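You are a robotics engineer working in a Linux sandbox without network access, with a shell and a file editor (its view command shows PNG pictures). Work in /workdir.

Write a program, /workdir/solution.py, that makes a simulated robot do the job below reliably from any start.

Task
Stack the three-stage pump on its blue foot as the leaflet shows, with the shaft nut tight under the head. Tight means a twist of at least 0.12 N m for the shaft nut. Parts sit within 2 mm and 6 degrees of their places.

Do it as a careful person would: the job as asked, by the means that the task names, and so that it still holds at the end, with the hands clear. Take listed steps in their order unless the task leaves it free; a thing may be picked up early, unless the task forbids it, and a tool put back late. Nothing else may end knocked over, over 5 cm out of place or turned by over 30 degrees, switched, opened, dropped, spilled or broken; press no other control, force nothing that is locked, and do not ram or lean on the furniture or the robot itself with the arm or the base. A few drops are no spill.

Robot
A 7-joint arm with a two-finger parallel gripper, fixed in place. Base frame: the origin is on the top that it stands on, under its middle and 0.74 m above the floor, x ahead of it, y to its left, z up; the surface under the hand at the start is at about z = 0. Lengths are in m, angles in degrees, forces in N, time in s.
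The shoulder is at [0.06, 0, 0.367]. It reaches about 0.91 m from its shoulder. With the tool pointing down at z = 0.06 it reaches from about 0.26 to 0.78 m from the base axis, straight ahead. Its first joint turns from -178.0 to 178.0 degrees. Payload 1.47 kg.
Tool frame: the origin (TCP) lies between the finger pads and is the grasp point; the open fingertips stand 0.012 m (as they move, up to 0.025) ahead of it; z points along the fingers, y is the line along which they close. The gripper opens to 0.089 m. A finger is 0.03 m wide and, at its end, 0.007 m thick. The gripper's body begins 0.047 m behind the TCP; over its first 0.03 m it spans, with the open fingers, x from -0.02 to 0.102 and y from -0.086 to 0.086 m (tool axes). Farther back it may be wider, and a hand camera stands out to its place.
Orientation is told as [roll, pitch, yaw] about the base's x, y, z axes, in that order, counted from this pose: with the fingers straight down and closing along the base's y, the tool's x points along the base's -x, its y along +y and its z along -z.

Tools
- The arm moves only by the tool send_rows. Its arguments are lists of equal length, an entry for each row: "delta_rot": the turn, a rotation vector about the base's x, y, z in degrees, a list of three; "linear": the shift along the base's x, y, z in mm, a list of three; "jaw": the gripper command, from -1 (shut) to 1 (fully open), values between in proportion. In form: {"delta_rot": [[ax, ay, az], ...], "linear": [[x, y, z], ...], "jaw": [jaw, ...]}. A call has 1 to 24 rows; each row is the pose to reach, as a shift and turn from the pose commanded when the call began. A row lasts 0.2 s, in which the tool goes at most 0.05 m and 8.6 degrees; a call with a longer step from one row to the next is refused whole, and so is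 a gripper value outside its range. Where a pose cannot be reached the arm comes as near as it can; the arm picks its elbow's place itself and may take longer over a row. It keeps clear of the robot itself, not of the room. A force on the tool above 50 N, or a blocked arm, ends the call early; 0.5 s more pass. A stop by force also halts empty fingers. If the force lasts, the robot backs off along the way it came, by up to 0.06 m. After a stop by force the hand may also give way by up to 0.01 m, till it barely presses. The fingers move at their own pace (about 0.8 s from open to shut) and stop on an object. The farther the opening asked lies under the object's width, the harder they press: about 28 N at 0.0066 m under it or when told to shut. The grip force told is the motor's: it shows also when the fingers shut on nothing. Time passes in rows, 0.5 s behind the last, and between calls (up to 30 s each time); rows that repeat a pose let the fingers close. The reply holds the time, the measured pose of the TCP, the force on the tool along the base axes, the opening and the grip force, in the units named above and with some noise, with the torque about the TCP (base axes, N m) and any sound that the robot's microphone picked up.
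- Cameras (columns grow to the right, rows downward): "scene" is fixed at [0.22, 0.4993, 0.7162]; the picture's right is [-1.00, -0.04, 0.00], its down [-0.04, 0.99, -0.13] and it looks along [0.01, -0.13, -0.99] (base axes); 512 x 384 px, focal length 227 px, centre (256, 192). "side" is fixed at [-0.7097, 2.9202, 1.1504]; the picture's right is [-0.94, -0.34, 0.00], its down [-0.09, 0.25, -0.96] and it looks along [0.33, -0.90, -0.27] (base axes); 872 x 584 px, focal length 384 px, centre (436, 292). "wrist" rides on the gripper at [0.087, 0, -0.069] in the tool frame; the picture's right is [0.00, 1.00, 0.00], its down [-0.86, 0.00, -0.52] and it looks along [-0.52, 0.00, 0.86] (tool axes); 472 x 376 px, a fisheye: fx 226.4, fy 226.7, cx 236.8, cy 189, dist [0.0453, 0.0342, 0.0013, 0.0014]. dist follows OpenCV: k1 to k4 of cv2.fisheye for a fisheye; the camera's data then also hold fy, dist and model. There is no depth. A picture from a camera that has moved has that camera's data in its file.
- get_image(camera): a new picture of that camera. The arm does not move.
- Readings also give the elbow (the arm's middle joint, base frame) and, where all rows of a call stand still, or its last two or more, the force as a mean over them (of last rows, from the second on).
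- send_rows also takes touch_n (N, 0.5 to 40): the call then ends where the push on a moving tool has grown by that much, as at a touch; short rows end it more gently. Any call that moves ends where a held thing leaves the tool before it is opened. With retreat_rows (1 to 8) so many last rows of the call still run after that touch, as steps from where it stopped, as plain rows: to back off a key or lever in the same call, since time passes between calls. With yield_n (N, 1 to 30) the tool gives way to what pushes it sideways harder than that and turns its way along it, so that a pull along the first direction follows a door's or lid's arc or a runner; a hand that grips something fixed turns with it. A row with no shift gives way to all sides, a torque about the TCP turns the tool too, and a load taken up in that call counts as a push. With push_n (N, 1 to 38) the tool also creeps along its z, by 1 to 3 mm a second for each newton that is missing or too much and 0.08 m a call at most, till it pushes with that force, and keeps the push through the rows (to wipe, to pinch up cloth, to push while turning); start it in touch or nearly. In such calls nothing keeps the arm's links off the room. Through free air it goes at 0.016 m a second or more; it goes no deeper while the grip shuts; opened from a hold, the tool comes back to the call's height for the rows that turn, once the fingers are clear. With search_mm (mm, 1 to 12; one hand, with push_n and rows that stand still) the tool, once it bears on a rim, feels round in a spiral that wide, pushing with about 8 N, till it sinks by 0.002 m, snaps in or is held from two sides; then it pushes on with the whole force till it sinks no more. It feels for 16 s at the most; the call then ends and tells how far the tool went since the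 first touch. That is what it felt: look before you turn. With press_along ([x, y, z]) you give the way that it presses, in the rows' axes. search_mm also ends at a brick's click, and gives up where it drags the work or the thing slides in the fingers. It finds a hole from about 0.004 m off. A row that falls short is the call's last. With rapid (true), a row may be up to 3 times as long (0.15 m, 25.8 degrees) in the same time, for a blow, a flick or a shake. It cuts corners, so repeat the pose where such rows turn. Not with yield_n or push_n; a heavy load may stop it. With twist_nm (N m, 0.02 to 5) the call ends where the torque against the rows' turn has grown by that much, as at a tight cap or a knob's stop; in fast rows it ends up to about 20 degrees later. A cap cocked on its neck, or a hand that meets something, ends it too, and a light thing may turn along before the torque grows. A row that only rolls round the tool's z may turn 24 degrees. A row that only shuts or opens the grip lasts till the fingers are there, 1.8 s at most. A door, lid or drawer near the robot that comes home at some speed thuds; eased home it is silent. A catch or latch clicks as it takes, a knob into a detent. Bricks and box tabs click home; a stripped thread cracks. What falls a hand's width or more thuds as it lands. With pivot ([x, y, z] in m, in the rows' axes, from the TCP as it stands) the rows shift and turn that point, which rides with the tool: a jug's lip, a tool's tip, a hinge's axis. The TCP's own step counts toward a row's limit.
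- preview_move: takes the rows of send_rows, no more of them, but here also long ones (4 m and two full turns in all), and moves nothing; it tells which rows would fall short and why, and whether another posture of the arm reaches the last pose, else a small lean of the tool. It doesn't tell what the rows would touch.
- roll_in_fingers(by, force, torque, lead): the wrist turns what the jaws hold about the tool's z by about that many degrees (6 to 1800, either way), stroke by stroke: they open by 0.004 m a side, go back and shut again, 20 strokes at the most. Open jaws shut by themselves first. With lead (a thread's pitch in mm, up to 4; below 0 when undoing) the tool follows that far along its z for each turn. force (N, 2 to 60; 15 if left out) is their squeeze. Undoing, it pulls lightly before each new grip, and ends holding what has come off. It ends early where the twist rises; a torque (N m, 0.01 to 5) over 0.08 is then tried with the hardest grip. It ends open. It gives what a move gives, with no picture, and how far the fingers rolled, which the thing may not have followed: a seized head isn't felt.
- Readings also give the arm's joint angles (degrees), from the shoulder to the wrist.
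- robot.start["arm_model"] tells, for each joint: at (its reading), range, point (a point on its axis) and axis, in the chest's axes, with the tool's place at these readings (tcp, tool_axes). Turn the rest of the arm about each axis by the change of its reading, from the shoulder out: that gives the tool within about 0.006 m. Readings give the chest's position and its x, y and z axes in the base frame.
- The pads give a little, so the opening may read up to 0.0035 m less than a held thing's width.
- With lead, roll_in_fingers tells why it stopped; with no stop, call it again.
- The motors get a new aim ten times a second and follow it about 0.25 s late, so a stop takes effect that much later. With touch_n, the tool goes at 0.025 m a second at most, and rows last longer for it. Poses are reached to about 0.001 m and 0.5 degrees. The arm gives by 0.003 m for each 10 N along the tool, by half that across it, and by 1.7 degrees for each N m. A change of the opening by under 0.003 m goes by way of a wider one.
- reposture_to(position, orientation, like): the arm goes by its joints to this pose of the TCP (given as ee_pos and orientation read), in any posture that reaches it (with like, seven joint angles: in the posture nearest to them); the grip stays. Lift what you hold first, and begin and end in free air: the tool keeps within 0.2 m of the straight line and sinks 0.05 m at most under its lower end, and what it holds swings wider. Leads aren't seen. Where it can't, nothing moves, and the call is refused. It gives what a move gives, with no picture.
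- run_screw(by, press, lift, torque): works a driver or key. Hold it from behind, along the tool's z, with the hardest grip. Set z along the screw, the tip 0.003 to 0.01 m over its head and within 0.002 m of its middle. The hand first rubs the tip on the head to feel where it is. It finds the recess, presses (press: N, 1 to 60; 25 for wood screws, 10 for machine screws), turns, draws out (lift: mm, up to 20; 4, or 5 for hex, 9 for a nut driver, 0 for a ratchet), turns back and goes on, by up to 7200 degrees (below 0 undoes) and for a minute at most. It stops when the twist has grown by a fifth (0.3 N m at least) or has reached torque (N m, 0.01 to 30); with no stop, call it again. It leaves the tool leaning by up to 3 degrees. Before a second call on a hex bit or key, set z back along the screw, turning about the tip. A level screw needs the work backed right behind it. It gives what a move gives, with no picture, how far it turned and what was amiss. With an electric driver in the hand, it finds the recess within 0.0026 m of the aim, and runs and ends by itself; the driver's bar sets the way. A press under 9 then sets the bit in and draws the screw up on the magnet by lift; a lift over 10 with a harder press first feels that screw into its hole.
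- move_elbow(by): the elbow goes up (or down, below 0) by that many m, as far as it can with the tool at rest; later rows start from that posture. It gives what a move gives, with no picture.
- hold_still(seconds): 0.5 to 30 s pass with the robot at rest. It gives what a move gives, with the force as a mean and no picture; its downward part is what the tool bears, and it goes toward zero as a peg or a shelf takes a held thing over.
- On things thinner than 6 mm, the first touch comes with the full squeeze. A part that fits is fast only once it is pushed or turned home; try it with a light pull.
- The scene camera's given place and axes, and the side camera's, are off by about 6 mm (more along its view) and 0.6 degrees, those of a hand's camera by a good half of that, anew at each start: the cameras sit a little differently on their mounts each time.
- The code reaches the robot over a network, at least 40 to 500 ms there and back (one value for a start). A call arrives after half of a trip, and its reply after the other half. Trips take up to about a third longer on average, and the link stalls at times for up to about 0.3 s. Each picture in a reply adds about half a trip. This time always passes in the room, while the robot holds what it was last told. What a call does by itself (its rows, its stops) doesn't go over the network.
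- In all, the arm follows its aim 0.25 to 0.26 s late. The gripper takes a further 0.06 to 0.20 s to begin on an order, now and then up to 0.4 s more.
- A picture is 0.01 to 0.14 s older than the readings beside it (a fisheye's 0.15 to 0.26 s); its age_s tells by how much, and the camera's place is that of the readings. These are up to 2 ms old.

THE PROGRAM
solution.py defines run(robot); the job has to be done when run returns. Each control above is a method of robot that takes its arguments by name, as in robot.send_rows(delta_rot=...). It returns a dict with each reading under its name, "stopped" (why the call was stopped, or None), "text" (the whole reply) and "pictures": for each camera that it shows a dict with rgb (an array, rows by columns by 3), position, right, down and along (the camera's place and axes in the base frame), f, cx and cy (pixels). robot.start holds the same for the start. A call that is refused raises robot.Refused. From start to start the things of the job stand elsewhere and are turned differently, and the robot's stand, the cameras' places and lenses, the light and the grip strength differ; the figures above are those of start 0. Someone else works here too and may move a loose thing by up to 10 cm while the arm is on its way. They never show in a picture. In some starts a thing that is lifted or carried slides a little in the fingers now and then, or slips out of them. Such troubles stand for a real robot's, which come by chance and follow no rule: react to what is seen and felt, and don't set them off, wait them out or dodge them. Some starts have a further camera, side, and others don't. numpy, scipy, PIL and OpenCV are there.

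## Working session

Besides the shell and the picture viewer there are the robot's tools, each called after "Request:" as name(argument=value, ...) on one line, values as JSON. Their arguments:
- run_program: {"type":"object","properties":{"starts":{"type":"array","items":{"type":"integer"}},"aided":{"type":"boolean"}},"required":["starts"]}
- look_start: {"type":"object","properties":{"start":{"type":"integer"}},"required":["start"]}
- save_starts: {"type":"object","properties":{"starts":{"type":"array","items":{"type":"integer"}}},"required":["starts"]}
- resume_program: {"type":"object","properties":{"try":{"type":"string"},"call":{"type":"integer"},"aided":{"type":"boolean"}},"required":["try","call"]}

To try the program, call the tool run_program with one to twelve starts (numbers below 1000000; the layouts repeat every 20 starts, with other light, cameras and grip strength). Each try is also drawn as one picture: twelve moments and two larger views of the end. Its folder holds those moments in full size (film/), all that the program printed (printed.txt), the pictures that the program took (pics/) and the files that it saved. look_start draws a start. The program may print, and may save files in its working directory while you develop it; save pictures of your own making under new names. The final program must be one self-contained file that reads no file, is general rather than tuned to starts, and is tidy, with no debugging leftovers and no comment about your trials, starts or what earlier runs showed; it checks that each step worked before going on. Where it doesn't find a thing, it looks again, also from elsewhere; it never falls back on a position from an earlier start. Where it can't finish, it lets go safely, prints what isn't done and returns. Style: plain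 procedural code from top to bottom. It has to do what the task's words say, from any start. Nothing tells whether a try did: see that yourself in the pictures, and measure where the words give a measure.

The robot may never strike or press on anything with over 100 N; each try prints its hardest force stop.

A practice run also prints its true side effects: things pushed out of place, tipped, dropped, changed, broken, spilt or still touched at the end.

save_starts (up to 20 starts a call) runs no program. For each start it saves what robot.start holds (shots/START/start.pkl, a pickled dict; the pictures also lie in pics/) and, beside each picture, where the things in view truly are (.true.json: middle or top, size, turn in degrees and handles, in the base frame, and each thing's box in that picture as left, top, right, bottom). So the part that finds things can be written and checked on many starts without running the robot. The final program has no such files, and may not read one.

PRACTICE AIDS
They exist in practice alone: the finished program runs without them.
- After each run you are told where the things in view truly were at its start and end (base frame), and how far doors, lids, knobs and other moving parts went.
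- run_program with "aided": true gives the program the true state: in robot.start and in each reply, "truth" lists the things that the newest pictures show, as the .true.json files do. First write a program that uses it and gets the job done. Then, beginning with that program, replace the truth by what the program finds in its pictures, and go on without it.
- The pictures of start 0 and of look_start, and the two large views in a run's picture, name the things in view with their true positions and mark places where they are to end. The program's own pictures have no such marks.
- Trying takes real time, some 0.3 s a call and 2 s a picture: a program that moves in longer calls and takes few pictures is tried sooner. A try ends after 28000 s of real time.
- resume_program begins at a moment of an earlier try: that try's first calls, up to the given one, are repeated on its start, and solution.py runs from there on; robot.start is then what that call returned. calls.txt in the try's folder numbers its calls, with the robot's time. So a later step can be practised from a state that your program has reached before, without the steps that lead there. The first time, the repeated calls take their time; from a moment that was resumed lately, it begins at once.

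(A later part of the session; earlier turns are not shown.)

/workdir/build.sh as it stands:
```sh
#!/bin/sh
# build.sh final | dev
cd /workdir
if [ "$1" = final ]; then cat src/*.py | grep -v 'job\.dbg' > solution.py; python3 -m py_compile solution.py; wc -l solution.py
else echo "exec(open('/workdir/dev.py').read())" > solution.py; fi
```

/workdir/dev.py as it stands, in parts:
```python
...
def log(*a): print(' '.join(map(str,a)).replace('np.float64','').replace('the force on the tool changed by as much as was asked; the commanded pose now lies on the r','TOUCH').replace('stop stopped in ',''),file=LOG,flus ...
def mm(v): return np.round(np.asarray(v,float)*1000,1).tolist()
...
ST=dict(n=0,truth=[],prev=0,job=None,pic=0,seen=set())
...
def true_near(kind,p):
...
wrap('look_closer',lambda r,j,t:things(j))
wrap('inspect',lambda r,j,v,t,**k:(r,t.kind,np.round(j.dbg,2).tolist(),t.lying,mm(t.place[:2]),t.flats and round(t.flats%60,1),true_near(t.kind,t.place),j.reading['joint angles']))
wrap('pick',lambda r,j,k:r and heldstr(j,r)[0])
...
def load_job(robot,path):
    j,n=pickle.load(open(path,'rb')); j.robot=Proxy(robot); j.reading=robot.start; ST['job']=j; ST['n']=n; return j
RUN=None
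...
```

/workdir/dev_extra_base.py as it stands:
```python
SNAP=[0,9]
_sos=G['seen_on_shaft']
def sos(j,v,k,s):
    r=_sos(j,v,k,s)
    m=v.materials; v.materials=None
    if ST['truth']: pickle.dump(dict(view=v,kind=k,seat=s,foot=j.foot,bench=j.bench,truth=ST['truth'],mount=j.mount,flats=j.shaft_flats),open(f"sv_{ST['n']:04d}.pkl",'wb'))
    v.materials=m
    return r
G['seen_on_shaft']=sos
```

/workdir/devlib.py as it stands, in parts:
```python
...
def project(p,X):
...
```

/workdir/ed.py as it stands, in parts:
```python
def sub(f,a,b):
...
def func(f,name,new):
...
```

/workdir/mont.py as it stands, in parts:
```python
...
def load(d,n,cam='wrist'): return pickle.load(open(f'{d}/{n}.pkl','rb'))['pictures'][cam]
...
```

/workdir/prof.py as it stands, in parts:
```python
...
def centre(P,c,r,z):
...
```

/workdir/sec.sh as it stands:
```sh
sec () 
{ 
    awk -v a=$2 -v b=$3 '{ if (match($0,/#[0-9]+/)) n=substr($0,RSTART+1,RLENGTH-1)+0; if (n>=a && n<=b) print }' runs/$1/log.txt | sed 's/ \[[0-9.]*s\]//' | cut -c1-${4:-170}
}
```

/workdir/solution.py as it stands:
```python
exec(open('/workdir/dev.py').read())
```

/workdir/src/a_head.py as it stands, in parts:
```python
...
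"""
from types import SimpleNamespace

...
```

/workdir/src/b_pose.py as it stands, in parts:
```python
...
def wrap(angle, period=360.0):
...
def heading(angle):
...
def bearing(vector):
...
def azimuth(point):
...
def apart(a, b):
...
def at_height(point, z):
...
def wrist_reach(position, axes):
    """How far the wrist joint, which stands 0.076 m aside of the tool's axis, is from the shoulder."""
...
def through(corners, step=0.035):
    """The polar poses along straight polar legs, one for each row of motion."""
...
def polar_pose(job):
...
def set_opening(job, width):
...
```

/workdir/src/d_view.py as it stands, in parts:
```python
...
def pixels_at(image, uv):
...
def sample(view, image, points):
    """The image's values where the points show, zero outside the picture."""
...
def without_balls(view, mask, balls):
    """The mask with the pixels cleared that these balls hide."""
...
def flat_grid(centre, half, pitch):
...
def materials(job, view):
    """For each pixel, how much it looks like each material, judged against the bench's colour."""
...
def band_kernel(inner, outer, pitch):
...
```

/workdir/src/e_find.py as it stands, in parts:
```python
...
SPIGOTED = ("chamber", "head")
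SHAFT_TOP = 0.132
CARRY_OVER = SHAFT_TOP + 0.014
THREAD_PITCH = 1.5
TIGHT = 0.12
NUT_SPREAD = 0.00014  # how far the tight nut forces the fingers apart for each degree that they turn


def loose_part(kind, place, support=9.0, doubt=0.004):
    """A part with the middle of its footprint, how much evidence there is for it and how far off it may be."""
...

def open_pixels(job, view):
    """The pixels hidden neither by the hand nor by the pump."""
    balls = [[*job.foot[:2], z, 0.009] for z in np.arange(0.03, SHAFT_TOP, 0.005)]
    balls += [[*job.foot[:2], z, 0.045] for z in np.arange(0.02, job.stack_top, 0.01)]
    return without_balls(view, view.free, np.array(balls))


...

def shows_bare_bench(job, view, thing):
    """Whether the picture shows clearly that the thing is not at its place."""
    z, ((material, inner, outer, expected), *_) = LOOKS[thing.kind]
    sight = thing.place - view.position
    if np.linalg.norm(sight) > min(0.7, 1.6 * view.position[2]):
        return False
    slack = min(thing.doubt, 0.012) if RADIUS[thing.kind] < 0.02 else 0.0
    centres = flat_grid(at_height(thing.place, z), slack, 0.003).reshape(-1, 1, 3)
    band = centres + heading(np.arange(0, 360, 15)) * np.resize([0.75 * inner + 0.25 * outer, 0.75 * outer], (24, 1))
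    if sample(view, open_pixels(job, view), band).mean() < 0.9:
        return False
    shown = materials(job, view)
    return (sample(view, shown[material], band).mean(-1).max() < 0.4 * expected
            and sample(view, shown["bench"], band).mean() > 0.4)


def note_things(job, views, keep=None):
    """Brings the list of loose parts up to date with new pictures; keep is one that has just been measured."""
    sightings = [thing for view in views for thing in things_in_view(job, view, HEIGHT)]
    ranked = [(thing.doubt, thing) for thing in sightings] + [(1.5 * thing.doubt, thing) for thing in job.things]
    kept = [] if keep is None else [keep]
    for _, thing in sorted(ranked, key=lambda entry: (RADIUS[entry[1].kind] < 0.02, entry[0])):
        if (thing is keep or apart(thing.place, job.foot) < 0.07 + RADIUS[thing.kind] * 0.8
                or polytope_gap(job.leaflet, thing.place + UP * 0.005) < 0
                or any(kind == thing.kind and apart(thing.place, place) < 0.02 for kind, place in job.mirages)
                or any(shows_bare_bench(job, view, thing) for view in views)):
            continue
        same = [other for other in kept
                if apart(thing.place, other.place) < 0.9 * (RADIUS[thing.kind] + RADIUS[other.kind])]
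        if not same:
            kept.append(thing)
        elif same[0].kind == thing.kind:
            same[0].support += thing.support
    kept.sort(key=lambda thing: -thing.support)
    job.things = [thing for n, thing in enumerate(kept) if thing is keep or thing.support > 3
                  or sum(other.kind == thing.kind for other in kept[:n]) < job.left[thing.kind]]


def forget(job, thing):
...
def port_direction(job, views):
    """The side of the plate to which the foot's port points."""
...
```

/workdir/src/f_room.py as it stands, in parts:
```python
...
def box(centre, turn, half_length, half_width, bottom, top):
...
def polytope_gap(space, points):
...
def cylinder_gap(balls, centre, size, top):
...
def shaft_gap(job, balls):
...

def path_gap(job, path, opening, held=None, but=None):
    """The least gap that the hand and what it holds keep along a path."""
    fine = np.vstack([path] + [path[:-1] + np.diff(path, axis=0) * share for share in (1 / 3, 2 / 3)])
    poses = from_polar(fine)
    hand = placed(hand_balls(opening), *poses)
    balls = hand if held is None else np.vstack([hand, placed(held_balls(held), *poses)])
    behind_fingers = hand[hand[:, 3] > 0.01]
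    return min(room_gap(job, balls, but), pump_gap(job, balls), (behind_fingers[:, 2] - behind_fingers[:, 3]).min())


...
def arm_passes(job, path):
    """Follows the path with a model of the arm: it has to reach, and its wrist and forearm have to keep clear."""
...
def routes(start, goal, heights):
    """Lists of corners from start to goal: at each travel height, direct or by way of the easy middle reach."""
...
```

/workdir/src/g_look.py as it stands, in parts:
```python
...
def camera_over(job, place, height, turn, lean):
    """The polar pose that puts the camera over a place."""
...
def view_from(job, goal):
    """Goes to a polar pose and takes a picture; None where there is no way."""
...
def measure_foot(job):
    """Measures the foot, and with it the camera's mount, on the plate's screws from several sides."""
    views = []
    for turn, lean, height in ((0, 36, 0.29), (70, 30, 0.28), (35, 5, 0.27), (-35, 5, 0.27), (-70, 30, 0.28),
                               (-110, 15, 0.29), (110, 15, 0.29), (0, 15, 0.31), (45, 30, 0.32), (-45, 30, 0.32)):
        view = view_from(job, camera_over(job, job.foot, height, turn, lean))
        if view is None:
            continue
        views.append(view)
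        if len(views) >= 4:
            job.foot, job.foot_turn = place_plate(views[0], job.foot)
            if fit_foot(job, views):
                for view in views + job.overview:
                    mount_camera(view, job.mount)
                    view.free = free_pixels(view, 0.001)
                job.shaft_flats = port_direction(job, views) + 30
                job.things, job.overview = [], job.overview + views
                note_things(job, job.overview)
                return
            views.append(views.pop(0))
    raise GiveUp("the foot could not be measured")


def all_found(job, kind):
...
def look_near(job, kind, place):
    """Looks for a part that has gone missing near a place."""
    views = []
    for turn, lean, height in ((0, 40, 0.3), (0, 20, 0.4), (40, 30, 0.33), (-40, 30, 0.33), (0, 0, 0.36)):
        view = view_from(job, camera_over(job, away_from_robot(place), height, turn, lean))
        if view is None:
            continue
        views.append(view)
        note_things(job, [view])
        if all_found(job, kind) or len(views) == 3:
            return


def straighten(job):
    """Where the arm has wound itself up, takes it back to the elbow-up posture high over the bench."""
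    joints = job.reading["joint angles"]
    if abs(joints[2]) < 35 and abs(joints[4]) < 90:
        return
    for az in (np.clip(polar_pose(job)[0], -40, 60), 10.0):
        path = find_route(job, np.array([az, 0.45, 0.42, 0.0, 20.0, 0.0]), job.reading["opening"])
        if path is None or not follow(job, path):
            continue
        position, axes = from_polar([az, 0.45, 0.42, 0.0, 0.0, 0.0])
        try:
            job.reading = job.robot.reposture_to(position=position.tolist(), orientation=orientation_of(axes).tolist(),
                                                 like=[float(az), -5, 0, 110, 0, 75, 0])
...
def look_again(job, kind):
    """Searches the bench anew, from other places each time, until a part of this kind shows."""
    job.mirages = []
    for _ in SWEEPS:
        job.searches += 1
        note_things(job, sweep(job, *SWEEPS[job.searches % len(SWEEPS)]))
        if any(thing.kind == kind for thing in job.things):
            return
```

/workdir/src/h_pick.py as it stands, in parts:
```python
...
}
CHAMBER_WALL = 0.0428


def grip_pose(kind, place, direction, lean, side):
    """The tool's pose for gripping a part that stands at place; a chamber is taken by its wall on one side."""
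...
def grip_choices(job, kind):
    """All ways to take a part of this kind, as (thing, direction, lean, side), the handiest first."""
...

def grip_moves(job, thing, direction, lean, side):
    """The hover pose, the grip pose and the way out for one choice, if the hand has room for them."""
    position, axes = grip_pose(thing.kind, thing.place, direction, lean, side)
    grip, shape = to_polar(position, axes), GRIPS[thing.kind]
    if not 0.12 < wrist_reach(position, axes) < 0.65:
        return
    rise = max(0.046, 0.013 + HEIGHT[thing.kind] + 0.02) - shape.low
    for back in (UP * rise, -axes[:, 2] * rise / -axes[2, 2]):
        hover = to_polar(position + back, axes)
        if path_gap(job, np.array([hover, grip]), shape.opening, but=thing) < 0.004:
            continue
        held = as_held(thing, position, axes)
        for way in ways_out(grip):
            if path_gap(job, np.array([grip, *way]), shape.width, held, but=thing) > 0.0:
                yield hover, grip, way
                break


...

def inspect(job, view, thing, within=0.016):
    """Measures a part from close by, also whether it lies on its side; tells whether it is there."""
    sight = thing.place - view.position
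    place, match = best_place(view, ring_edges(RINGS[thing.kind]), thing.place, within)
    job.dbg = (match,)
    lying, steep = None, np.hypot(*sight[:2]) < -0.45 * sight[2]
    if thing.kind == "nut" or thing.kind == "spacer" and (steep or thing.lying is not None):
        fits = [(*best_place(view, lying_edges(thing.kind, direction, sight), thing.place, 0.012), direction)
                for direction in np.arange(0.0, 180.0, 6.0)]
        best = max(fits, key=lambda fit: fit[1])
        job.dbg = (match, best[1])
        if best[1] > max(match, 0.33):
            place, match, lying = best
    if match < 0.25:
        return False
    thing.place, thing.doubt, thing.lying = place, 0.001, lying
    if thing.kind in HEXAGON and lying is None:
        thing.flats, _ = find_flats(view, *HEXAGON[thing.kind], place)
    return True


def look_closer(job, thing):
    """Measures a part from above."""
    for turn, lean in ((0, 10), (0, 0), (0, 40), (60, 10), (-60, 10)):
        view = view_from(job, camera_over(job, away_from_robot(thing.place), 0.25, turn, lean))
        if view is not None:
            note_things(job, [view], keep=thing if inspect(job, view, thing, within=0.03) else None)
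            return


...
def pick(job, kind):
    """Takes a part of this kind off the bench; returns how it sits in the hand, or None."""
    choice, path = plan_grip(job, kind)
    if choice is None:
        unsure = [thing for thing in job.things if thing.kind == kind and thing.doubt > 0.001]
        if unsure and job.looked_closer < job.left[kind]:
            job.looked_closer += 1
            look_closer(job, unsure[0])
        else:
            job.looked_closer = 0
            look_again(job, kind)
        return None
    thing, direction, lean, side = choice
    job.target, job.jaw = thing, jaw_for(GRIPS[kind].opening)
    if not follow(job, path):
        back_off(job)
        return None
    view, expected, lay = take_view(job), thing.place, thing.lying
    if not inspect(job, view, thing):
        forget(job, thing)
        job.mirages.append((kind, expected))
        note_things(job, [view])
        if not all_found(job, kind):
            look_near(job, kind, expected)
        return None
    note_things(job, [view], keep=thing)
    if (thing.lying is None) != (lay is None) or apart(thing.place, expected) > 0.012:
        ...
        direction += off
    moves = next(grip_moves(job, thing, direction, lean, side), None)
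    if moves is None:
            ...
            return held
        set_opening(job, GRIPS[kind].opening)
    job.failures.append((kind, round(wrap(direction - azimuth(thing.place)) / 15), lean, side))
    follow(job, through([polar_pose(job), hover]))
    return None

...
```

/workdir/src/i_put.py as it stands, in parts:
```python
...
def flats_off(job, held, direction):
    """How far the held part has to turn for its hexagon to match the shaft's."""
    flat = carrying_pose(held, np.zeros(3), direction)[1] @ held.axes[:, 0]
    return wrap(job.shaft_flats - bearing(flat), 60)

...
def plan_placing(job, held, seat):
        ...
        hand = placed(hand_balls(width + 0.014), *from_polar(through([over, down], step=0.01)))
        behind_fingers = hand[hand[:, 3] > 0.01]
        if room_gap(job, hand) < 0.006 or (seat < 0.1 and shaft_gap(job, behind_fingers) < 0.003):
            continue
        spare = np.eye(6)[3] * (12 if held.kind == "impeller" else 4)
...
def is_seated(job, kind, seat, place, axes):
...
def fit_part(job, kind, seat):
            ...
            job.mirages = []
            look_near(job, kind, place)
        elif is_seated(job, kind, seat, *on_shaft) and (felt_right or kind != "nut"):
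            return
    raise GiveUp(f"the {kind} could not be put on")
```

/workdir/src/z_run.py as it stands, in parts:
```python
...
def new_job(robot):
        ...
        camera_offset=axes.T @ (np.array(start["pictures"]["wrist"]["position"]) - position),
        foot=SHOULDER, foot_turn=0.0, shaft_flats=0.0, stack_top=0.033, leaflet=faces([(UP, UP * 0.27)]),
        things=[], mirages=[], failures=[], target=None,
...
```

```bash
cd /workdir && cp tmp/final_v2.py solution.py && for d in runs/046_start*; do echo "== $d"; grep -E "DROP|fit_part|left the tool" $d/log.txt | sed -e 's/ \[[0-9.]*s\]//' -e 's/.*fit_part (False, \[.\(...\).*/ok-\1/' -e 's/.*left the tool.*/SLIP/' | tr '\n' ' ' | cut -c1-620; echo; done
```

```text
== runs/046_start520
#74 DROP spacer at 53 top 33 [(235, 11, 90)] ok-spa #155 DROP chamber at 59 top 39 [(232, 19, 180)] ok-cha ok-imp #253 DROP spacer at 0 top 66 [(229, 11, 90)] ok-spa 

== runs/046_start521
#65 DROP spacer at 71 top 33 [(67, 21, 90), (108, 8, 0)] ok-spa ok-cha ok-imp #211 DROP spacer at 73 top 66 [(63, 20, 90), (181, 8, 180)] ok-spa ok-cha #308 DROP impeller at 27 top 98 [(151, 8, 180), (1, 47, 0)] 

== runs/046_start522
#76 DROP spacer at 31 top 33 [(130, 8, 0)] ok-spa ok-cha ok-imp ok-spa ok-cha #280 DROP impeller at 67 top 98 [(1, 47, 0)] ok-imp #349 DROP spacer at 26 top 98 [(2, 95, 0)] ok-spa 

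== runs/046_start523
#87 DROP spacer at 26 top 33 [(31, 31, 0)] ok-spa SLIP ok-cha SLIP ok-imp ok-spa #474 DROP chamber at 29 top 71 [(0, 56, 5), (105, 25, 9)] 

== runs/046_start526
#81 DROP spacer at 0 top 33 [(32, 34, 90)] ok-spa ok-cha #334 DROP impeller at 32 top 66 [] 

== runs/046_start527
ok-spa ok-cha #136 DROP impeller at 65 top 66 [] ok-imp #194 DROP spacer at 80 top 66 [(192, 11, 90)] ok-spa ok-cha ok-imp 

== runs/046_start530
#73 DROP spacer at 0 top 33 [(181, 8, 180)] ok-spa ok-cha ok-imp #208 DROP spacer at 79 top 66 [(158, 11, 90)] ok-spa #301 DROP chamber at 59 top 71 [(0, 47, 0), (207, 19, 180)] 

== runs/046_start531
#68 DROP spacer at 79 top 33 [(127, 10, 90)] ok-spa ok-cha ok-imp #208 DROP spacer at 26 top 66 [(20, 58, 147), (127, 10, 90)] ok-spa #240 DROP chamber at 38 top 71 [(0, 47, 0)] SLIP SLIP ok-cha ok-imp 

== runs/046_start533
#80 DROP spacer at 0 top 33 [(45, 42, 0), (123, 8, 0), (126, 8, 0)] ok-spa #147 DROP chamber at 32 top 39 [(165, 19, 180)] 

== runs/046_start534
#69 DROP spacer at 26 top 33 [(20, 31, 0)] ok-spa #182 DROP chamber at 27 top 39 [(164, 19, 180)] ok-cha ok-imp #715 DROP spacer at 0 top 66 [(1194, -729, 90)] 

== runs/046_start536
#67 DROP spacer at 82 top 33 [(175, 11, 90)] ok-spa ok-cha ok-imp ok-spa ok-cha ok-imp 

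== runs/046_start539
#68 DROP spacer at 52 top 33 [(129, 8, 0), (206, 8, 180)] ok-spa ok-cha ok-imp #215 DROP spacer at 80 top 66 [(207, 11, 90)] ok-spa ok-cha #327 DROP impeller at 32 top 98 [(106, 8, 0), (0, 47, 0)] ok-imp 
```

```bash
cd /workdir && for s in 522 527 536 539; do echo "=== $s"; grep -vE "settle|lower|pv |STACK|reckoned|elbow|TOUCH|low_route|check_held|wriggle|reposture" runs/046_start$s/log.txt | sed 's/ \[[0-9.]*s\]//' | awk '/fit_part/{n=NR} {a[NR]=$0} END {for(i=n+1;i<=NR&&i<=n+9;i++) print a[i]}' | cut -c1-230; done; . ./sec.sh; sec 046_start536 67 100 260 | grep -vE "settle|lower|pv |STACK|reckoned|elbow|TOUCH|low_route|check_held|wriggle|reposture"
```

```text
=== 522
#358 t544 plan_grip None
SNAP noplan call 358
#362 t550 inspect (True, 'chamber', [1.03], None, [285.0, -115.7], None, 'TRUE [285.0, -115.0, 19.0] yaw 161.0 tilt 0', [-19.5, -12.9, -28.5, 160.6, 7.3, 28.6, -82.3])
#362 t550 look_closer [('nut', 0.549, -0.264, 15.6), ('hea', 0.593, -0.423, 10.0), ('cha', 0.285, -0.116, 6.3), ('imp', 0.271, -0.201, 0.9)]
#362 t550 pick None
#362 t550 plan_grip None
#393 t588 look_again [('nut', 0.548, -0.258, 18.2), ('hea', 0.593, -0.423, 14.8), ('cha', 0.285, -0.116, 6.3), ('imp', 0.271, -0.201, 0.9)]
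#393 t588 pick None
#397 t598 plan_grip None
=== 527
#303 t481 plan_grip None
SNAP noplan call 303
#307 t487 inspect (True, 'spacer', [0.26, 0.77], (0.0), [77.8, -458.4], None, 'TRUE [78.0, -458.0, 11.0] yaw 86.0 tilt 90', [14.7, 17.3, -95.7, 153.0, 41.5, 23.9, -29.7])
#307 t487 look_closer [('nut', 0.371, -0.273, 11.1), ('cha', 0.203, -0.793, 8.2), ('hea', 0.412, -0.127, 7.3), ('imp', 0.298, -0.117, 6.2), ('spa', 0.078, -0.458, 0.1)]
#307 t487 pick None
#313 t498 plan_grip None
#344 t539 look_again [('nut', 0.371, -0.273, 12.1), ('cha', 0.203, -0.793, 10.4), ('hea', 0.448, -0.116, 7.5), ('imp', 0.298, -0.117, 6.2), ('spa', 0.241, -0.756, 0.3)]
#344 t539 pick None
#349 t550 plan_grip None
=== 536
#287 t453 plan_grip None
SNAP noplan call 287
#321 t501 look_again [('nut', 0.369, 0.291, 15.1), ('cha', 0.808, 0.013, 11.8), ('hea', 0.264, 0.268, 10.9), ('imp', 0.376, 0.112, 9.7), ('spa', 0.49, 0.046, 0.5)]
#321 t501 pick None
#326 t511 plan_grip None
#354 t546 look_again [('nut', 0.37, 0.292, 20.9), ('hea', 0.264, 0.268, 17.0), ('imp', 0.385, 0.109, 14.1), ('cha', 0.808, 0.013, 11.8), ('spa', 0.49, 0.046, 1.1)]
#354 t546 pick None
#357 t554 plan_grip None
#378 t583 look_again [('nut', 0.372, 0.29, 25.4), ('hea', 0.264, 0.268, 19.6), ('imp', 0.385, 0.108, 16.7), ('cha', 0.81, 0.015, 15.1), ('spa', 0.49, 0.046, 1.6)]
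=== 539
#373 t637 plan_grip None
SNAP noplan call 373
#377 t642 inspect (False, 'spacer', [0.23], None, [223.5, -153.5], None, 'TRUE [226.0, -156.0, 11.0] yaw -35.0 tilt 90', [-33.9, -14.4, -27.4, 162.3, 7.2, 28.6, -83.7])
#377 t642 look_closer [('hea', 0.177, -0.576, 26.0), ('nut', 0.483, -0.381, 18.2), ('imp', 0.3, -0.693, 11.3), ('cha', 0.181, -0.096, 7.0), ('spa', 0.22, -0.156, 2.0)]
#377 t642 pick None
#378 t642 plan_grip ('spacer', [219.9, -155.6], 'r', (0.22), 'turn', -15, (-20, 0), 13)
#381 t648 inspect (False, 'spacer', [0.17], None, [219.9, -155.6], None, 'TRUE [226.0, -156.0, 11.0] yaw -35.0 tilt 90', [-43.7, 6.8, -2.9, 160.1, 8.5, 33.2, 4.5])
#385 t653 look_near [([0.226, -0.156, 0.011], 90)]
#385 t653 pick None
#67 DROP spacer at 82 top 33 [(175, 11, 90)]
SNAP drop1 call 67
#67 t102 put_on (False, [0.023])
#73 t110 seen_on_shaft (False, 'spacer', False, [-0.0, 0.0], [0.0, 0.0, 104.0], 0, [])
#87 t124 look_near [('spa', 0.625, 0.393, 12.8), ('spa', 0.117, 0.293, 4.7), ('spa', 0.49, 0.046, 0.1), ([0.625, 0.394, 0.008], 0), ([0.489, 0.046, 0.011], 90), ([0.116, 0.294, 0.008], 0)]
#92 t132 plan_grip ('spacer', [625.3, 393.1], 'r', (0.69), 'turn', -15, (40, 0), 15)
#95 t138 inspect (True, 'spacer', [0.65, 0.4], None, [624.6, 392.9], None, 'TRUE [625.0, 394.0, 8.0] yaw 126.0 tilt 0', [57.5, 55.4, -27.8, 103.8, -20.2, -13.5, 49.9])
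```

```bash
cd /workdir && cat > /tmp/sl2.py <<'E'
import re,glob,numpy as np
n=0;nr=0
for f in sorted(glob.glob('runs/0[23]*/log.txt')+glob.glob('runs/040*/log.txt')):
    L=open(f).read().split('\n'); foot=None
    if not any('measure_foot' in l for l in L): continue
    nr+=1
    for i,l in enumerate(L):
        m=re.search(r'measure_foot \[.*?\] \(\[(.*?)\]',l)
        if m: foot=np.array(eval(m[1]))/1000
        if 'look_near' in l and any('put_on' in x and '(False' in x for x in L[max(i-7,0):i]):
            n+=1
            tr=[(round(1000*np.hypot(*(np.array(eval(a))-foot)[:2])),round(1000*eval(a)[2]),int(t)) for a,t in re.findall(r'\(\[([-\d., ]+)\], (\d+)',l)]
            pre=' '.join(L[max(i-9,0):i]); k=re.search(r"seen_on_shaft \[.*?\] \(\w+, '(\w+)'",pre)
            if k: print(f[5:17],k[1],'LEFT' if 'left the tool' in pre else 'late',[t for t in tr if t[0]>5])
print(nr,n)
E
python3 /tmp/sl2.py; for s in 534 523; do echo == $s; grep -E "seen_on_shaft.*chamber|slide_on.*0.028|inspect.*chamber" runs/046_start$s/log.txt | sed 's/ \[[0-9.]*s\]//' | cut -c1-150 | head -40 | (head -2; echo ...; grep -B2 -m1 "seen_on_shaft (True, 'chamber', True"); done; grep -E "seen_on_shaft.*chamber" runs/046_start5{20,23,26,34}/log.txt | sed 's/ \[[0-9.]*s\]//' | cut -c10-190 | head -12
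```

```text
020_start1/l spacer LEFT [(107, 8, 0), (81, 11, 25)]
020_start12/ spacer late [(219, 8, 0), (246, 8, 0)]
022_start218 spacer late [(182, 19, 0), (295, 19, 0), (432, 19, 0)]
029_start408 spacer LEFT [(108, 8, 0), (119, 11, 90)]
029_start408 impeller LEFT [(147, 8, 0)]
029_start409 chamber late [(172, 8, 0), (276, 8, 0), (327, 8, 0)]
029_start409 impeller late [(132, 8, 0)]
029_start411 impeller late [(271, 8, 0), (273, 8, 0)]
033_start405 impeller late [(107, 11, 90), (120, 8, 0)]
033_start419 spacer LEFT [(185, 8, 180)]
036_start420 spacer LEFT [(242, 11, 90), (369, 8, 0), (154, 8, 0)]
036_start421 impeller LEFT [(108, 8, 0), (461, 8, 0)]
036_start426 spacer LEFT [(116, 11, 90), (186, 8, 0)]
036_start426 spacer LEFT [(126, 8, 180)]
036_start427 nut late [(390, 19, 0)]
036_start429 head LEFT [(139, 19, 0)]
040_start477 spacer late [(295, 19, 0)]
70 54
== 534
#165 t274 inspect (True, 'chamber', [1.24], None, [241.2, -45.0], None, 'TRUE [242.0, -46.0, 19.0] yaw -15.0 tilt 0', [-1.6, 5.4, 19.6, 162.6, -52.5, 
#169 t277 inspect (True, 'chamber', [1.21], None, [241.5, -45.2], None, 'TRUE [242.0, -46.0, 19.0] yaw -15.0 tilt 0', [-3.7, 6.7, 17.0, 160.8, -53.4, 
...
== 523
#140 t201 inspect (True, 'chamber', [1.07], None, [274.6, 346.1], None, 'TRUE [275.0, 346.0, 19.0] yaw -54.0 tilt 0', [34.0, 39.1, 37.4, 161.8, 24.4, 
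#162 t235 slide_on (False, [0.028, (41.328)])
...
start520/log.txt:#161 t248 seen_on_shaft (False, 'chamber', False, [0.24, 0.02], [-0.7, -3.8, -0.3], (0.6), [])
start520/log.txt:#199 t312 seen_on_shaft (True, 'chamber', True, [1.27, 0.98], [-0.0, 0.0, -0.4], (0.5), [([-0.2, 0.1, 0.0], 0, 160.0)])
start523/log.txt:#241 t360 seen_on_shaft (True, 'chamber', False, [0.87, 1.0], [0.9, 2.1, -0.1], (2.2), [([-0.3, 0.0, 7.0], 10, -57.0)])
start523/log.txt:#312 t478 seen_on_shaft (True, 'chamber', True, [0.82, 1.0], [1.7, 0.2, -0.1], (1.1), [([1.7, -2.0, 7.0], 10, -65.0)])
start523/log.txt:#480 t736 seen_on_shaft (False, 'chamber', False, [0.32, 0.76], [1.8, -2.5, -0.4], (2.4), [])
start523/log.txt:#748 t1127 seen_on_shaft (True, 'chamber', False, [1.04, 1.0], [2.6, -0.3, 6.9], (2.9), [([2.7, -2.0, 10.0], 4, 43.0)])
start523/log.txt:#852 t1294 seen_on_shaft (True, 'chamber', False, [1.0, 1.0], [1.0, -0.6, 7.1], (2.4), [([0.7, -1.0, 10.0], 4, 47.0)])
start523/log.txt:#913 t1393 seen_on_shaft (True, 'chamber', False, [0.94, 1.0], [0.5, 0.6, 6.0], (2.8), [([0.7, 0.0, 9.0], 5, 48.0)])
start526/log.txt:#205 t325 seen_on_shaft (True, 'chamber', False, [0.52, 0.87], [1.3, 2.9, 0.0], (1.6), [([1.4, -0.9, 9.0], 21, 131.0)])
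start526/log.txt:#312 t523 seen_on_shaft (True, 'chamber', True, [0.68, 0.72], [0.5, 1.4, -0.0], (1.4), [([1.4, 0.1, 9.0], 19, 151.0)])
start534/log.txt:#189 t306 seen_on_shaft (False, 'chamber', False, [0.18, 0.0], [-0.8, -0.2, 0.0], (0.6), [])
start534/log.txt:#390 t617 seen_on_shaft (True, 'chamber', False, [0.92, 1.0], [0.1, 1.0, 6.9], (1.8), [([-0.1, -1.1, 8.0], 11, 7.0)])
```

```bash
cd /workdir && cat > /tmp/t_np.py <<'E'
import glob,pickle,sys,numpy as np,collections
G={'__name__':'sol'}; exec(''.join(open(f).read() for f in sorted(glob.glob('/workdir/src/*.py'))),G); globals().update({k:v for k,v in G.items() if k[0]!='_'})
for s,kind in (('536','spacer'),('527','spacer'),('522','chamber')):
    j,n=pickle.load(open(f'runs/046_start{s}/snap_noplan.pkl','rb'))
    th=[t for t in j.things if t.kind==kind]; print(s,[(t.place.round(3),t.lying,round(t.doubt,4)) for t in th],'foot',j.foot.round(3),'leaflet gap',[polytope_gap(j.leaflet,t.place).round(3) for t in th])
    if s=='536' and not th: j.things.append(loose_part('spacer',np.array([.489,.046,0])))
    if s=='527': th[0].lying=0.0; th[0].place=np.array([.0778,-.4584,0])
    c=collections.Counter(); ok=[]
    for ch in grip_choices(j,kind):
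        mv=list(grip_moves(j,*ch))
        if mv:
            hover,grip,way=mv[0]; start=polar_pose(j)
            ends=min(path_gap(j,e[None],GRIPS[kind].opening) for e in (start,hover))
            rs=[cs for cs in routes(start,hover,(0.12,0.2,0.27,0.34)) if path_gap(j,np.vstack([start,through(cs)]),GRIPS[kind].opening)>=min(0.012,ends-0.002)]
            ok.append((round(wrap(ch[1]-azimuth(ch[0].place))),ch[2],len(rs),sum(arm_passes(j,through([*cs,grip,*way])) for cs in rs[:5])))
    print('  geometric ok (turn,lean,routes,arm ok):',ok)
E
python3 /tmp/t_np.py; grep -A12 "SNAP noplan" runs/046_start536/log.txt | cut -c1-170 | head -5; grep -B8 "SNAP noplan" runs/046_start536/log.txt | cut -c1-170
```

```text
536 [(array([0.49 , 0.046, 0.   ]), np.float64(114.0), 0.001)] foot [0.515 0.219 0.   ] leaflet gap [np.float64(0.018)]
  geometric ok (turn,lean,routes,arm ok): []
527 [(array([ 0.079, -0.458,  0.   ]), None, np.float64(0.0119))] foot [ 0.27  -0.465  0.   ] leaflet gap [np.float64(0.009)]
  geometric ok (turn,lean,routes,arm ok): []
522 [(array([ 0.258, -0.12 ,  0.   ]), None, np.float64(0.0062))] foot [ 0.541 -0.075  0.   ] leaflet gap [np.float64(0.389)]
  geometric ok (turn,lean,routes,arm ok): []
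SNAP noplan call 287
#321 t501 look_again [3.6s] [('nut', 0.369, 0.291, 15.1), ('cha', 0.808, 0.013, 11.8), ('hea', 0.264, 0.268, 10.9), ('imp', 0.376, 0.112, 9.7), ('spa', 0.49, 0.046, 0.5)]
#321 t501 pick [3.8s] None
    #326 reposture_to {'position': [0.4047199994035401, -0.28925442435894266, 0.42], 'orientation': [0.0, 0.0, 140.0], 'like': [-40.0, -5, 0, 110, 0, 75, 0]} {'stopped': 
#326 t511 plan_grip [0.1s] None
    #280 row 11: TOUCH [] [506.3, 216.7, 108.7] [0.6, -1.5, 0.8] 0.0218
#280 t443 lower [0.0s] (False, 'for', 68.0, [-0.3, -0.0, 71.6])
#280 t443 slide_on [0.0s] (True, [0.071, (26.66)])
#281 t445 put_on [0.2s] (True, [0.071])
   STACK impeller [-0.4, 0.8, 79.0] tilt 0 yaw 60.0
#287 t453 seen_on_shaft [0.1s] (True, 'impeller', True, [0.85, 1.0], [0.1, -0.0, -0.0], (1.2), [([-0.4, 0.8, -0.0], 0, 60.0)])
#287 t453 fit_part [0.7s] (False, ['impeller', 0.071])
#287 t453 plan_grip [0.1s] None
SNAP noplan call 287
```

```bash
cd /workdir && cp -r src tmp/src_v2 && cat > /tmp/e3.py <<'E'
from ed import *
# gaps
func('f_room','pump_gap','''def pump_floor(job):
    """The height of what lies open inside the pump's top."""
    return max(job.stack_top - 0.0198, 0.023)


def plate_gap(job, points):
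    return polytope_gap(box(job.foot, job.foot_turn, 0.066, 0.066, -1.0, PLATE_TOP), points)


def pump_gap(job, balls):
    """The least gap between the balls and the pump as far as it is built."""
    hollow = np.minimum(0.0428 - apart(balls.T, job.foot), balls[:, 2] - pump_floor(job)) - balls[:, 3]
    outside = balls[hollow < -0.002]
    return min(shaft_gap(job, balls), hollow[hollow >= -0.002].min(initial=1.0, where=False),
               (plate_gap(job, balls[:, :3]) - balls[:, 3]).min(), cylinder_gap(outside, job.foot, 0.066, 0.031),
               cylinder_gap(outside, job.foot, 0.048, job.stack_top))
''')
E
cat ed.py; sed -n '/^def cylinder_gap/,/^def held_balls/p' src/f_room.py | head -5; grep -n "cylinder_gap\|pump_gap" src/*.py | cut -c1-150
```

```text
def sub(f,a,b):
    f='/workdir/src/'+f+'.py'; s=open(f).read(); assert s.count(a)==1,(f,a,s.count(a)); open(f,'w').write(s.replace(a,b))
def func(f,name,new):
    import re
    f='/workdir/src/'+f+'.py'; s=open(f).read(); a=s.index(f'def {name}('); m=re.search(r'\n\n\n(?=\S)|\n*\Z',s[a:])
    open(f,'w').write(s[:a]+new.strip('\n')+s[a+m.start():])
def cylinder_gap(balls, centre, size, top):
    out, over = np.hypot(balls[:, 0] - centre[0], balls[:, 1] - centre[1]) - size, balls[:, 2] - top
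    return (np.hypot(out.clip(0), over.clip(0)) + np.minimum(np.maximum(out, over), 0) - balls[:, 3]).min()


src/f_room.py:18:def cylinder_gap(balls, centre, size, top):
src/f_room.py:24:    return cylinder_gap(balls, job.foot, 0.007, SHAFT_TOP)
src/f_room.py:27:def pump_gap(job, balls):
src/f_room.py:29:    return min(shaft_gap(job, balls), plate.min(), cylinder_gap(balls, job.foot, 0.066, 0.031),
src/f_room.py:30:               cylinder_gap(balls, job.foot, 0.048, job.stack_top))
src/f_room.py:37:            (polytope_gap(stand, balls[:, :3]) - balls[:, 3]).min(), cylinder_gap(balls, SHOULDER, 0.064, 0.3)]
src/f_room.py:40:        gaps += [cylinder_gap(low, thing.place, RADIUS[thing.kind] + thing.doubt, HEIGHT[thing.kind])
src/f_room.py:60:    return min(room_gap(job, balls, but), pump_gap(job, balls), (behind_fingers[:, 2] - behind_fingers[:, 3]).min())
src/i_put.py:112:        if room_gap(job, ball) > 0.04 and pump_gap(job, ball) > 0.08:
```

```bash
cd /workdir && cat > dev_extra.py <<'E'
exec(open('/workdir/dev_extra_base.py').read())
def RUN(robot):
    import json,cv2
    s,n=open('/workdir/tmp/which.txt').read().split()[:2]
    j=load_job(robot,f'/workdir/runs/046_start{s}/snap_{n}.pkl'); j.jaw=G['jaw_for'](0.034); G['shift'](j,G['UP']*0.04)
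    V=[]
    for a in (180,90,0,-90):
        spot=j.foot+G['heading'](G['azimuth'](j.foot)+a)*0.06
        for turn,lean in ((0,15),(0,0),(60,10),(-60,10)):
            v=G['view_from'](j,G['camera_over'](j,spot,0.28,turn,lean))
            if v is not None: V.append((v,ST['truth'])); break
    j.robot=None; pickle.dump((j,V),open(f'/workdir/tmp/pv_{s}_{n}.pkl','wb')) if False else pickle.dump((j,V),open('pv.pkl','wb'))
E
./build.sh dev; grep -H "SNAP drop" runs/046_start5{21,23,26,31,33,34}/log.txt | cut -c10-; echo "521 drop2" > tmp/which.txt
```

```text
start521/log.txt:SNAP drop1 call 65
start521/log.txt:SNAP drop2 call 211
start521/log.txt:SNAP drop3 call 308
start523/log.txt:SNAP drop1 call 87
start523/log.txt:SNAP drop2 call 474
start526/log.txt:SNAP drop1 call 81
start526/log.txt:SNAP drop2 call 334
start531/log.txt:SNAP drop1 call 68
start531/log.txt:SNAP drop2 call 208
start531/log.txt:SNAP drop3 call 240
start533/log.txt:SNAP drop1 call 80
start533/log.txt:SNAP drop2 call 147
start534/log.txt:SNAP drop1 call 69
start534/log.txt:SNAP drop2 call 182
start534/log.txt:SNAP drop3 call 715
```

Request:
resume_program(try="046_start521", call=211, aided=true)

```text
start 521: the program ran to its end; ended at 322 s after 17 calls; force stops 0; side effects: none; picture: runs/047_start521/film.png
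truly, at the start (base frame, m): shaft spacer middle [0.311, -0.272, 0.008], turned -7.0 degrees; stage chamber middle [0.16, -0.548, 0.019], turned 90.0 degrees; stage impeller middle [0.381, -0.375, 0.008], turned 83.0 degrees; shaft spacer middle [0.301, -0.468, 0.008], turned -143.0 degrees; stage chamber middle [0.2, -0.759, 0.019], turned -98.0 degrees; stage impeller middle [0.156, -0.437, 0.008], turned -73.0 degrees; shaft spacer middle [0.362, -0.215, 0.008], turned 111.0 degrees; stage chamber middle [0.339, -0.626, 0.019], turned 106.0 degrees; stage impeller middle [0.331, 0.092, 0.008], turned -92.0 degrees; pump head middle [0.219, 0.03, 0.019], turned 82.0 degrees; shaft nut middle [0.358, -0.502, 0.008], turned -133.0 degrees; leaflet middle [-0.045, -0.458, 0.133], turned 93.0 degrees
truly, at the end (base frame, m): shaft spacer middle [0.319, -0.418, 0.021], turned -25.0 degrees; stage chamber middle [0.27, -0.365, 0.047], turned 108.0 degrees; stage impeller middle [0.381, -0.375, 0.008], turned 83.0 degrees; shaft spacer middle [0.17, -0.708, 0.01], turned 103.0 degrees; stage chamber middle [0.2, -0.759, 0.019], turned -98.0 degrees; stage impeller middle [0.27, -0.365, 0.047], turned -30.0 degrees; stage chamber middle [0.339, -0.626, 0.019], turned 106.0 degrees; stage impeller middle [0.331, 0.092, 0.008], turned -92.0 degrees; pump head middle [0.219, 0.03, 0.019], turned 82.0 degrees; shaft nut middle [0.358, -0.502, 0.008], turned -133.0 degrees; leaflet middle [-0.044, -0.458, 0.133], turned 93.0 degrees
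calls 228 previews 4
```

```bash
cd /workdir && cat > /tmp/t_pv.py <<'E'
import glob,pickle,sys,numpy as np,cv2
G={'__name__':'sol'}; exec(''.join(open(f).read() for f in sorted(glob.glob('/workdir/src/*.py'))),G); globals().update({k:v for k,v in G.items() if k[0]!='_'})
rows_=[]
for d in sys.argv[1:]:
    j,V=pickle.load(open(d+'/pv.pkl','rb')); ims=[]
    for v,tr in V:
        g=flat_grid(at_height(j.foot,0.02),0.11,0.0008)
        im=sample(v,v.lens['rgb'].astype(np.float32),g); ims.append(im)
    while len(ims)<4: ims.append(0*ims[0])
    rows_.append(np.hstack(ims)); print(j.shaft_flats-30,j.foot_turn)
cv2.imwrite('tmp/pv.png',np.vstack(rows_)[...,::-1].astype(np.uint8))
E
python3 /tmp/t_pv.py $(ls -d runs/047*)
```

```text
0.10130194716844443 0.10130194716844533
```

View /workdir/tmp/pv.png

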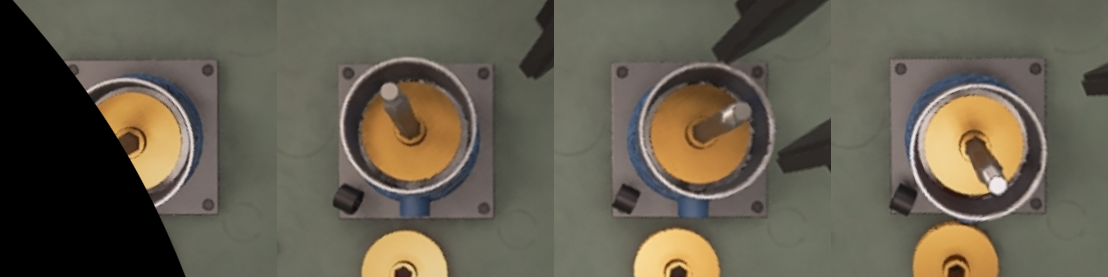

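```bash
cd /workdir && cat > /tmp/e3.py <<'E'
from ed import *
func('f_room','cylinder_gap','''def cylinder_gap(balls, centre, size, top, bore=-1.0):
    distance = np.hypot(balls[:, 0] - centre[0], balls[:, 1] - centre[1])
    out, over = np.maximum(distance - size, bore - distance), balls[:, 2] - top
    return (np.hypot(out.clip(0), over.clip(0)) + np.minimum(np.maximum(out, over), 0) - balls[:, 3]).min()
''')
func('f_room','pump_gap','''def plate_space(job):
    return box(job.foot, job.foot_turn, 0.066, 0.066, -1.0, 0.012)


def pump_floor(job):
    """The height of what lies open inside the pump's top."""
    return max(job.stack_top - 0.0198, 0.023)


def pump_gap(job, balls):
    port = box(job.foot + heading(job.port) * 0.05, job.port, 0.017, 0.013, -1.0, 0.031)
    gaps = [(polytope_gap(space, balls[:, :3]) - balls[:, 3]).min() for space in (plate_space(job), port)]
    return min(*gaps, shaft_gap(job, balls), cylinder_gap(balls, job.foot, 0.054, pump_floor(job) - 0.001, bore=0.0) if 0 else
               cylinder_gap(balls, job.foot, 0.054, 0.023), cylinder_gap(balls, job.foot, 0.048, pump_floor(job)),
               cylinder_gap(balls, job.foot, 0.048, job.stack_top, bore=CHAMBER_WALL))
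''')
sub('f_room','''shaft_gap(job, balls), cylinder_gap(balls, job.foot, 0.054, pump_floor(job) - 0.001, bore=0.0) if 0 else
               cylinder_gap(balls, job.foot, 0.054, 0.023), cylinder_gap(balls, job.foot, 0.048, pump_floor(job)),
''','''shaft_gap(job, balls), cylinder_gap(balls, job.foot, 0.055, 0.031, bore=CHAMBER_WALL),
               cylinder_gap(balls, job.foot, 0.048, pump_floor(job)),
''')
sub('f_room','''def path_gap(job, path, opening, held=None, but=None):
    """The least gap that the hand and what it holds keep along a path."""''','''def path_gap(job, path, opening, held=None, but=None, give=0.0):
    """The least gap that the hand and what it holds keep along a path; fingers and part count as thinner by give."""''')
sub('f_room','''    behind_fingers = hand[hand[:, 3] > 0.01]
    return''','''    behind_fingers = hand[hand[:, 3] > 0.01]
    balls[:, 3] -= give * (balls[:, 3] < 0.01)
    return''')
sub('h_pick','CHAMBER_WALL = 0.0428\n','')
sub('e_find','SHAFT_TOP = 0.132\n','CHAMBER_WALL = 0.0428\nSHAFT_TOP = 0.132\n')
sub('g_look','job.shaft_flats = port_direction(job, views) + 30','job.port = port_direction(job, views)')
sub('i_put','wrap(job.shaft_flats - bearing(flat), 60)','wrap(job.port + 30 - bearing(flat), 60)')
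sub('i_put','''to match the shaft's."""''','''to match the shaft's, which has a corner at the port."""''')
sub('z_run','shaft_flats=0.0','port=0.0')
# finding
func('e_find','open_pixels','''def open_pixels(job, view, stack=True):
    """The pixels hidden neither by the hand nor by the shaft nor, with stack, by the rest of the pump."""
    balls = [[*job.foot[:2], z, 0.009] for z in np.arange(0.03, SHAFT_TOP, 0.005)]
    balls += [[*job.foot[:2], z, 0.045] for z in np.arange(0.02, job.stack_top, 0.01) if stack]
    return without_balls(view, view.free, np.array(balls))
''')
sub('e_find','''def shows_bare_bench(''','''def stray_in_view(job, view, kind):
    """A small part that has fallen into the pump's open top, onto its plate or against it; or None."""
    grid = flat_grid(job.foot, 0.11, 0.002)
    out = np.linalg.norm(grid - job.foot, axis=-1)
    grid[..., 2] = np.select([out < 0.046, polytope_gap(plate_space(job), grid) < 0], [pump_floor(job), 0.01])
    uv, material = project(view, grid + UP * 0.009), LOOKS[kind][1][0][0]
    free = np.where(out < 0.046, *(pixels_at(open_pixels(job, view, stack), uv) for stack in (False, True)))
    shown = pixels_at(materials(job, view)[material], uv) * free
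    likeness = (cv2.filter2D(shown, -1, band_kernel(0.003, 0.009, 0.002))
                - cv2.filter2D(shown, -1, band_kernel(0.015, 0.02, 0.002))) * (out > 0.016) * (abs(out - 0.046) > 0.012)
    job.dbg = likeness.max()
    return loose_part(kind, grid.reshape(-1, 3)[likeness.argmax()]) if likeness.max() > 0.45 else None


def shows_bare_bench(''')
sub('e_find','''        if (thing is keep or apart(thing.place, job.foot) < 0.07 + RADIUS[thing.kind] * 0.8
                or polytope_gap(job.leaflet, thing.place + UP * 0.005) < 0
''','''        hidden = (apart(thing.place, job.foot) < 0.07 + RADIUS[thing.kind] * 0.8
                  or polytope_gap(job.leaflet, thing.place + UP * 0.005) < 0)
        if (thing is keep or hidden and thing.doubt > MEASURED
''')
sub('e_find','TIGHT = 0.12\n','TIGHT = 0.12\nMEASURED = 0.001  # how far off a place may be that was measured from close by\n')
sub('g_look','''        if all_found(job, kind) or len(views) == 3:
            return
''','''        if all_found(job, kind) or len(views) == 3:
            return


def look_round_pump(job, kind):
    """Looks for a missing spacer or nut in the pump and close around it."""
    for side in (0, 90, 180, -90):
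        if kind not in LYING_MIDDLE or all_found(job, kind):
            return
        spot = job.foot + heading(azimuth(job.foot) + side) * 0.06
        goals = (camera_over(job, spot, 0.28, turn, lean) for turn, lean in ((0, 15), (0, 0), (60, 10), (-60, 10)))
        view = next(filter(None, (view_from(job, goal) for goal in goals)), None)
        thing = view and stray_in_view(job, view, kind)
        if thing and inspect(view, thing, within=0.008):
            note_things(job, [view], keep=thing)
''')
sub('g_look','''        if any(thing.kind == kind for thing in job.things):
            return
''','''        if any(thing.kind == kind for thing in job.things):
            break
    look_round_pump(job, kind)
''')
sub('i_put','''            look_near(job, kind, place)
        elif is_seated(job, kind, seat, *on_shaft) and (felt_right or kind != "nut"):''','''            look_near(job, kind, place)
            if apart(place, job.foot) < 0.15:
                look_round_pump(job, kind)
        elif is_seated(job, kind, seat, *on_shaft) and (felt_right or kind in ("spacer", "impeller")):''')
# picking
func('h_pick','grip_choices','''def grips_of(job, thing):
    """The ways to take one part, as (cost, direction, lean, side)."""
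    kind, az, now = thing.kind, azimuth(thing.place), polar_pose(job)[3]
    leans = {0: 0, 40: 130, 20: 150, -20: 170} if kind == "nut" else {40: 0, 48: 60, 20: 150, 0: 170, -20: 190}
    turns = np.arange(-165, 166, 15.0)
    if thing.lying is not None:
        leans, turns = {45: 0, -20: 50, 0: 100, 20: 400}, wrap(thing.lying + 15 * np.arange(24) - az)
    elif kind == "nut" and thing.flats is not None:
        turns = wrap(thing.flats + 90 + 60 * np.arange(6) - az)
    for lean, turn, side in product(leans, turns, (-1, 1) if kind == "chamber" else (0,)):
        failed = job.failures.count((kind, round(turn / 15), lean, side))
        cost = leans[lean] + 0.7 * abs(turn) + 0.2 * abs(turn - now) + 40 * failed
        if thing.lying is not None and abs(wrap(thing.lying - az - turn, 180)) > 1:
            cost += 350 + 3 * abs(wrap(thing.lying - az - turn, 90))
        lifted = grip_pose(kind, thing.place + UP * 0.05, az + turn, lean, side)
        yield cost + 3000 * max(FOLDED - wrist_reach(*lifted), 0.0), az + turn, lean, side


def grip_choices(job, kind):
    """All ways to take a part of this kind, as (thing, direction, lean, side, give), the handiest first.

    A part that has fallen into the pump comes first. Last come grips with give: those that leave the fingers
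    less room than they should have, so that they have to go by feel.
    """
    things = sorted((thing for thing in job.things if thing.kind == kind), key=lambda thing: -thing.support)
    choices = []
    for rank, thing in enumerate(things):
        distance = apart(thing.place, job.foot)
        base = 250 * distance + 1000 * (rank >= job.left[kind]) - 300 * (thing is job.target) - 9000 * (distance < 0.046)
        gives = (0.0, 0.004, 0.008, 0.012) if thing.doubt <= MEASURED else (0.0,)
        choices += [(base + cost + 5e5 * give, thing, *grip, give)
                    for cost, *grip in grips_of(job, thing) for give in gives]
    return [choice[1:] for choice in sorted(choices, key=lambda choice: choice[0])]
''')
sub('a_head','from types import','from itertools import product\nfrom types import')
sub('h_pick','def grip_moves(job, thing, direction, lean, side):','def grip_moves(job, thing, direction, lean, side, give):')
sub('h_pick','''        if path_gap(job, np.array([hover, grip]), shape.opening, but=thing) < 0.004:
''','''        if (path_gap(job, np.array([hover, grip]), shape.opening, but=thing, give=give) < 0.004
                or give and path_gap(job, hover[None], shape.opening, but=thing) < 0.004):
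''')
sub('h_pick','shape.width, held, but=thing) > 0.0','shape.width, held, but=thing, give=give) > 0.0')
sub('h_pick','thing, direction, lean, side = choice','thing, direction, lean, side, give = choice')
sub('h_pick','grip_moves(job, thing, direction, lean, side), None)','grip_moves(job, thing, direction, lean, side, give), None)')
sub('h_pick','def inspect(job, view, thing, within=0.016):','def inspect(view, thing, within=0.016):')
sub('h_pick','    job.dbg = (match,)\n','    view.dbg = (match,)  # job.dbg\n')
sub('h_pick','        job.dbg = (match, best[1])\n','        view.dbg = (match, best[1])  # job.dbg\n')
sub('h_pick','(steep or thing.lying is not None):','(steep or match < 0.3 or thing.lying is not None):')
sub('h_pick','place, 0.001, lying','place, MEASURED, lying')
sub('h_pick','inspect(job, view, thing, within=0.03)','inspect(view, thing, within=0.03)')
sub('h_pick','if not inspect(job, view, thing):','if not inspect(view, thing):')
sub('h_pick','thing.doubt > 0.001]','thing.doubt > MEASURED]')
sub('h_pick','''    job.failures.append((kind, round(wrap(direction - azimuth(thing.place)) / 15), lean, side))
''','''        if not RADIUS[kind] < 0: pass
    job.failures.append((kind, round(wrap(direction - azimuth(thing.place)) / 15), lean, side))
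''')
sub('h_pick','''        if not RADIUS[kind] < 0: pass
''','''        if job.width_found < 0.002:
            forget(job, thing)
''')
sub('h_pick','''        set_opening(job, GRIPS[kind].opening)
        if job.width_found < 0.002:
            forget(job, thing)
''','''        if job.reading["opening"] < 0.002:
            forget(job, thing)
        set_opening(job, GRIPS[kind].opening)
''')
E
PYTHONPATH=/workdir python3 /tmp/e3.py && python3 - <<'E'
s=open('/workdir/dev.py').read()
a=s.index("wrap('inspect'"); b=s.index('\n',a)
s=s[:a]+'''_in=G['inspect']
def ins(v,t,**k):
    r=_in(v,t,**k); j=ST['job']; log(f"#{ST['n']} t{j.reading['time_s']:.0f} inspect",(r,t.kind,np.round(v.dbg,2).tolist(),t.lying,mm(t.place),t.flats and round(t.flats%60,1),true_near(t.kind,t.place))); return r
G['inspect']=ins
wrap('stray_in_view',lambda r,j,v,k:(r and mm(r.place-j.foot),round(float(j.dbg),2)))'''+s[b:]
s=s.replace("j.reading=robot.start; ST","j.reading=robot.start; j.port=getattr(j,'port',None) or getattr(j,'shaft_flats',30)-30; ST")
open('/workdir/dev.py','w').write(s)
s=open('/workdir/dev_extra_base.py').read(); open('/workdir/dev_extra_base.py','w').write("SNAP=[]\n")
E
cat > dev_extra.py <<'E'
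exec(open('/workdir/dev_extra_base.py').read())
def RUN(robot):
    import glob,re
    p=np.array(robot.start['ee_pos']); t=robot.start['time_s']
    best=None
    for f in glob.glob('/workdir/runs/*/snap_drop*.pkl')+glob.glob('/workdir/runs/046*/snap_noplan.pkl'):
        j,n=pickle.load(open(f,'rb')); d=np.linalg.norm(p-j.reading['ee_pos'])+abs(t-j.reading['time_s'])*1e-4
        if best is None or d<best[0]: best=(d,f)
    f=best[1]; j=load_job(robot,f); done=11-sum(j.left.values()); kind,seat=G['STEPS'][done]; print(f[-28:],kind)
    try:
        if 'drop' in f:
            place=G['pose'](j)[0]; G['set_opening'](j,0.034); G['shift'](j,G['UP']*0.03); j.mirages=[]
            G['look_near'](j,kind,place); G['look_round_pump'](j,kind)
            if kind in('spacer',): j.things=[t for t in j.things if t.kind!=kind or G['apart'](t.place,j.foot)<0.1] ; j.left[kind]=1
        G['fit_part'](j,kind,seat); print('DONE')
    except G['GiveUp'] as e: print('GIVEUP',e)
E
./build.sh final; python3 /tmp/lint.py; ./build.sh dev; grep -H "SNAP noplan" runs/046_start5{22,27,36,39}/log.txt | cut -c10-
```

```text
1571 solution.py
long [(643, 122), (651, 124), (673, 123), (1046, 121)]
[]
start522/log.txt:SNAP noplan call 358
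start527/log.txt:SNAP noplan call 303
start536/log.txt:SNAP noplan call 287
start539/log.txt:SNAP noplan call 373
```

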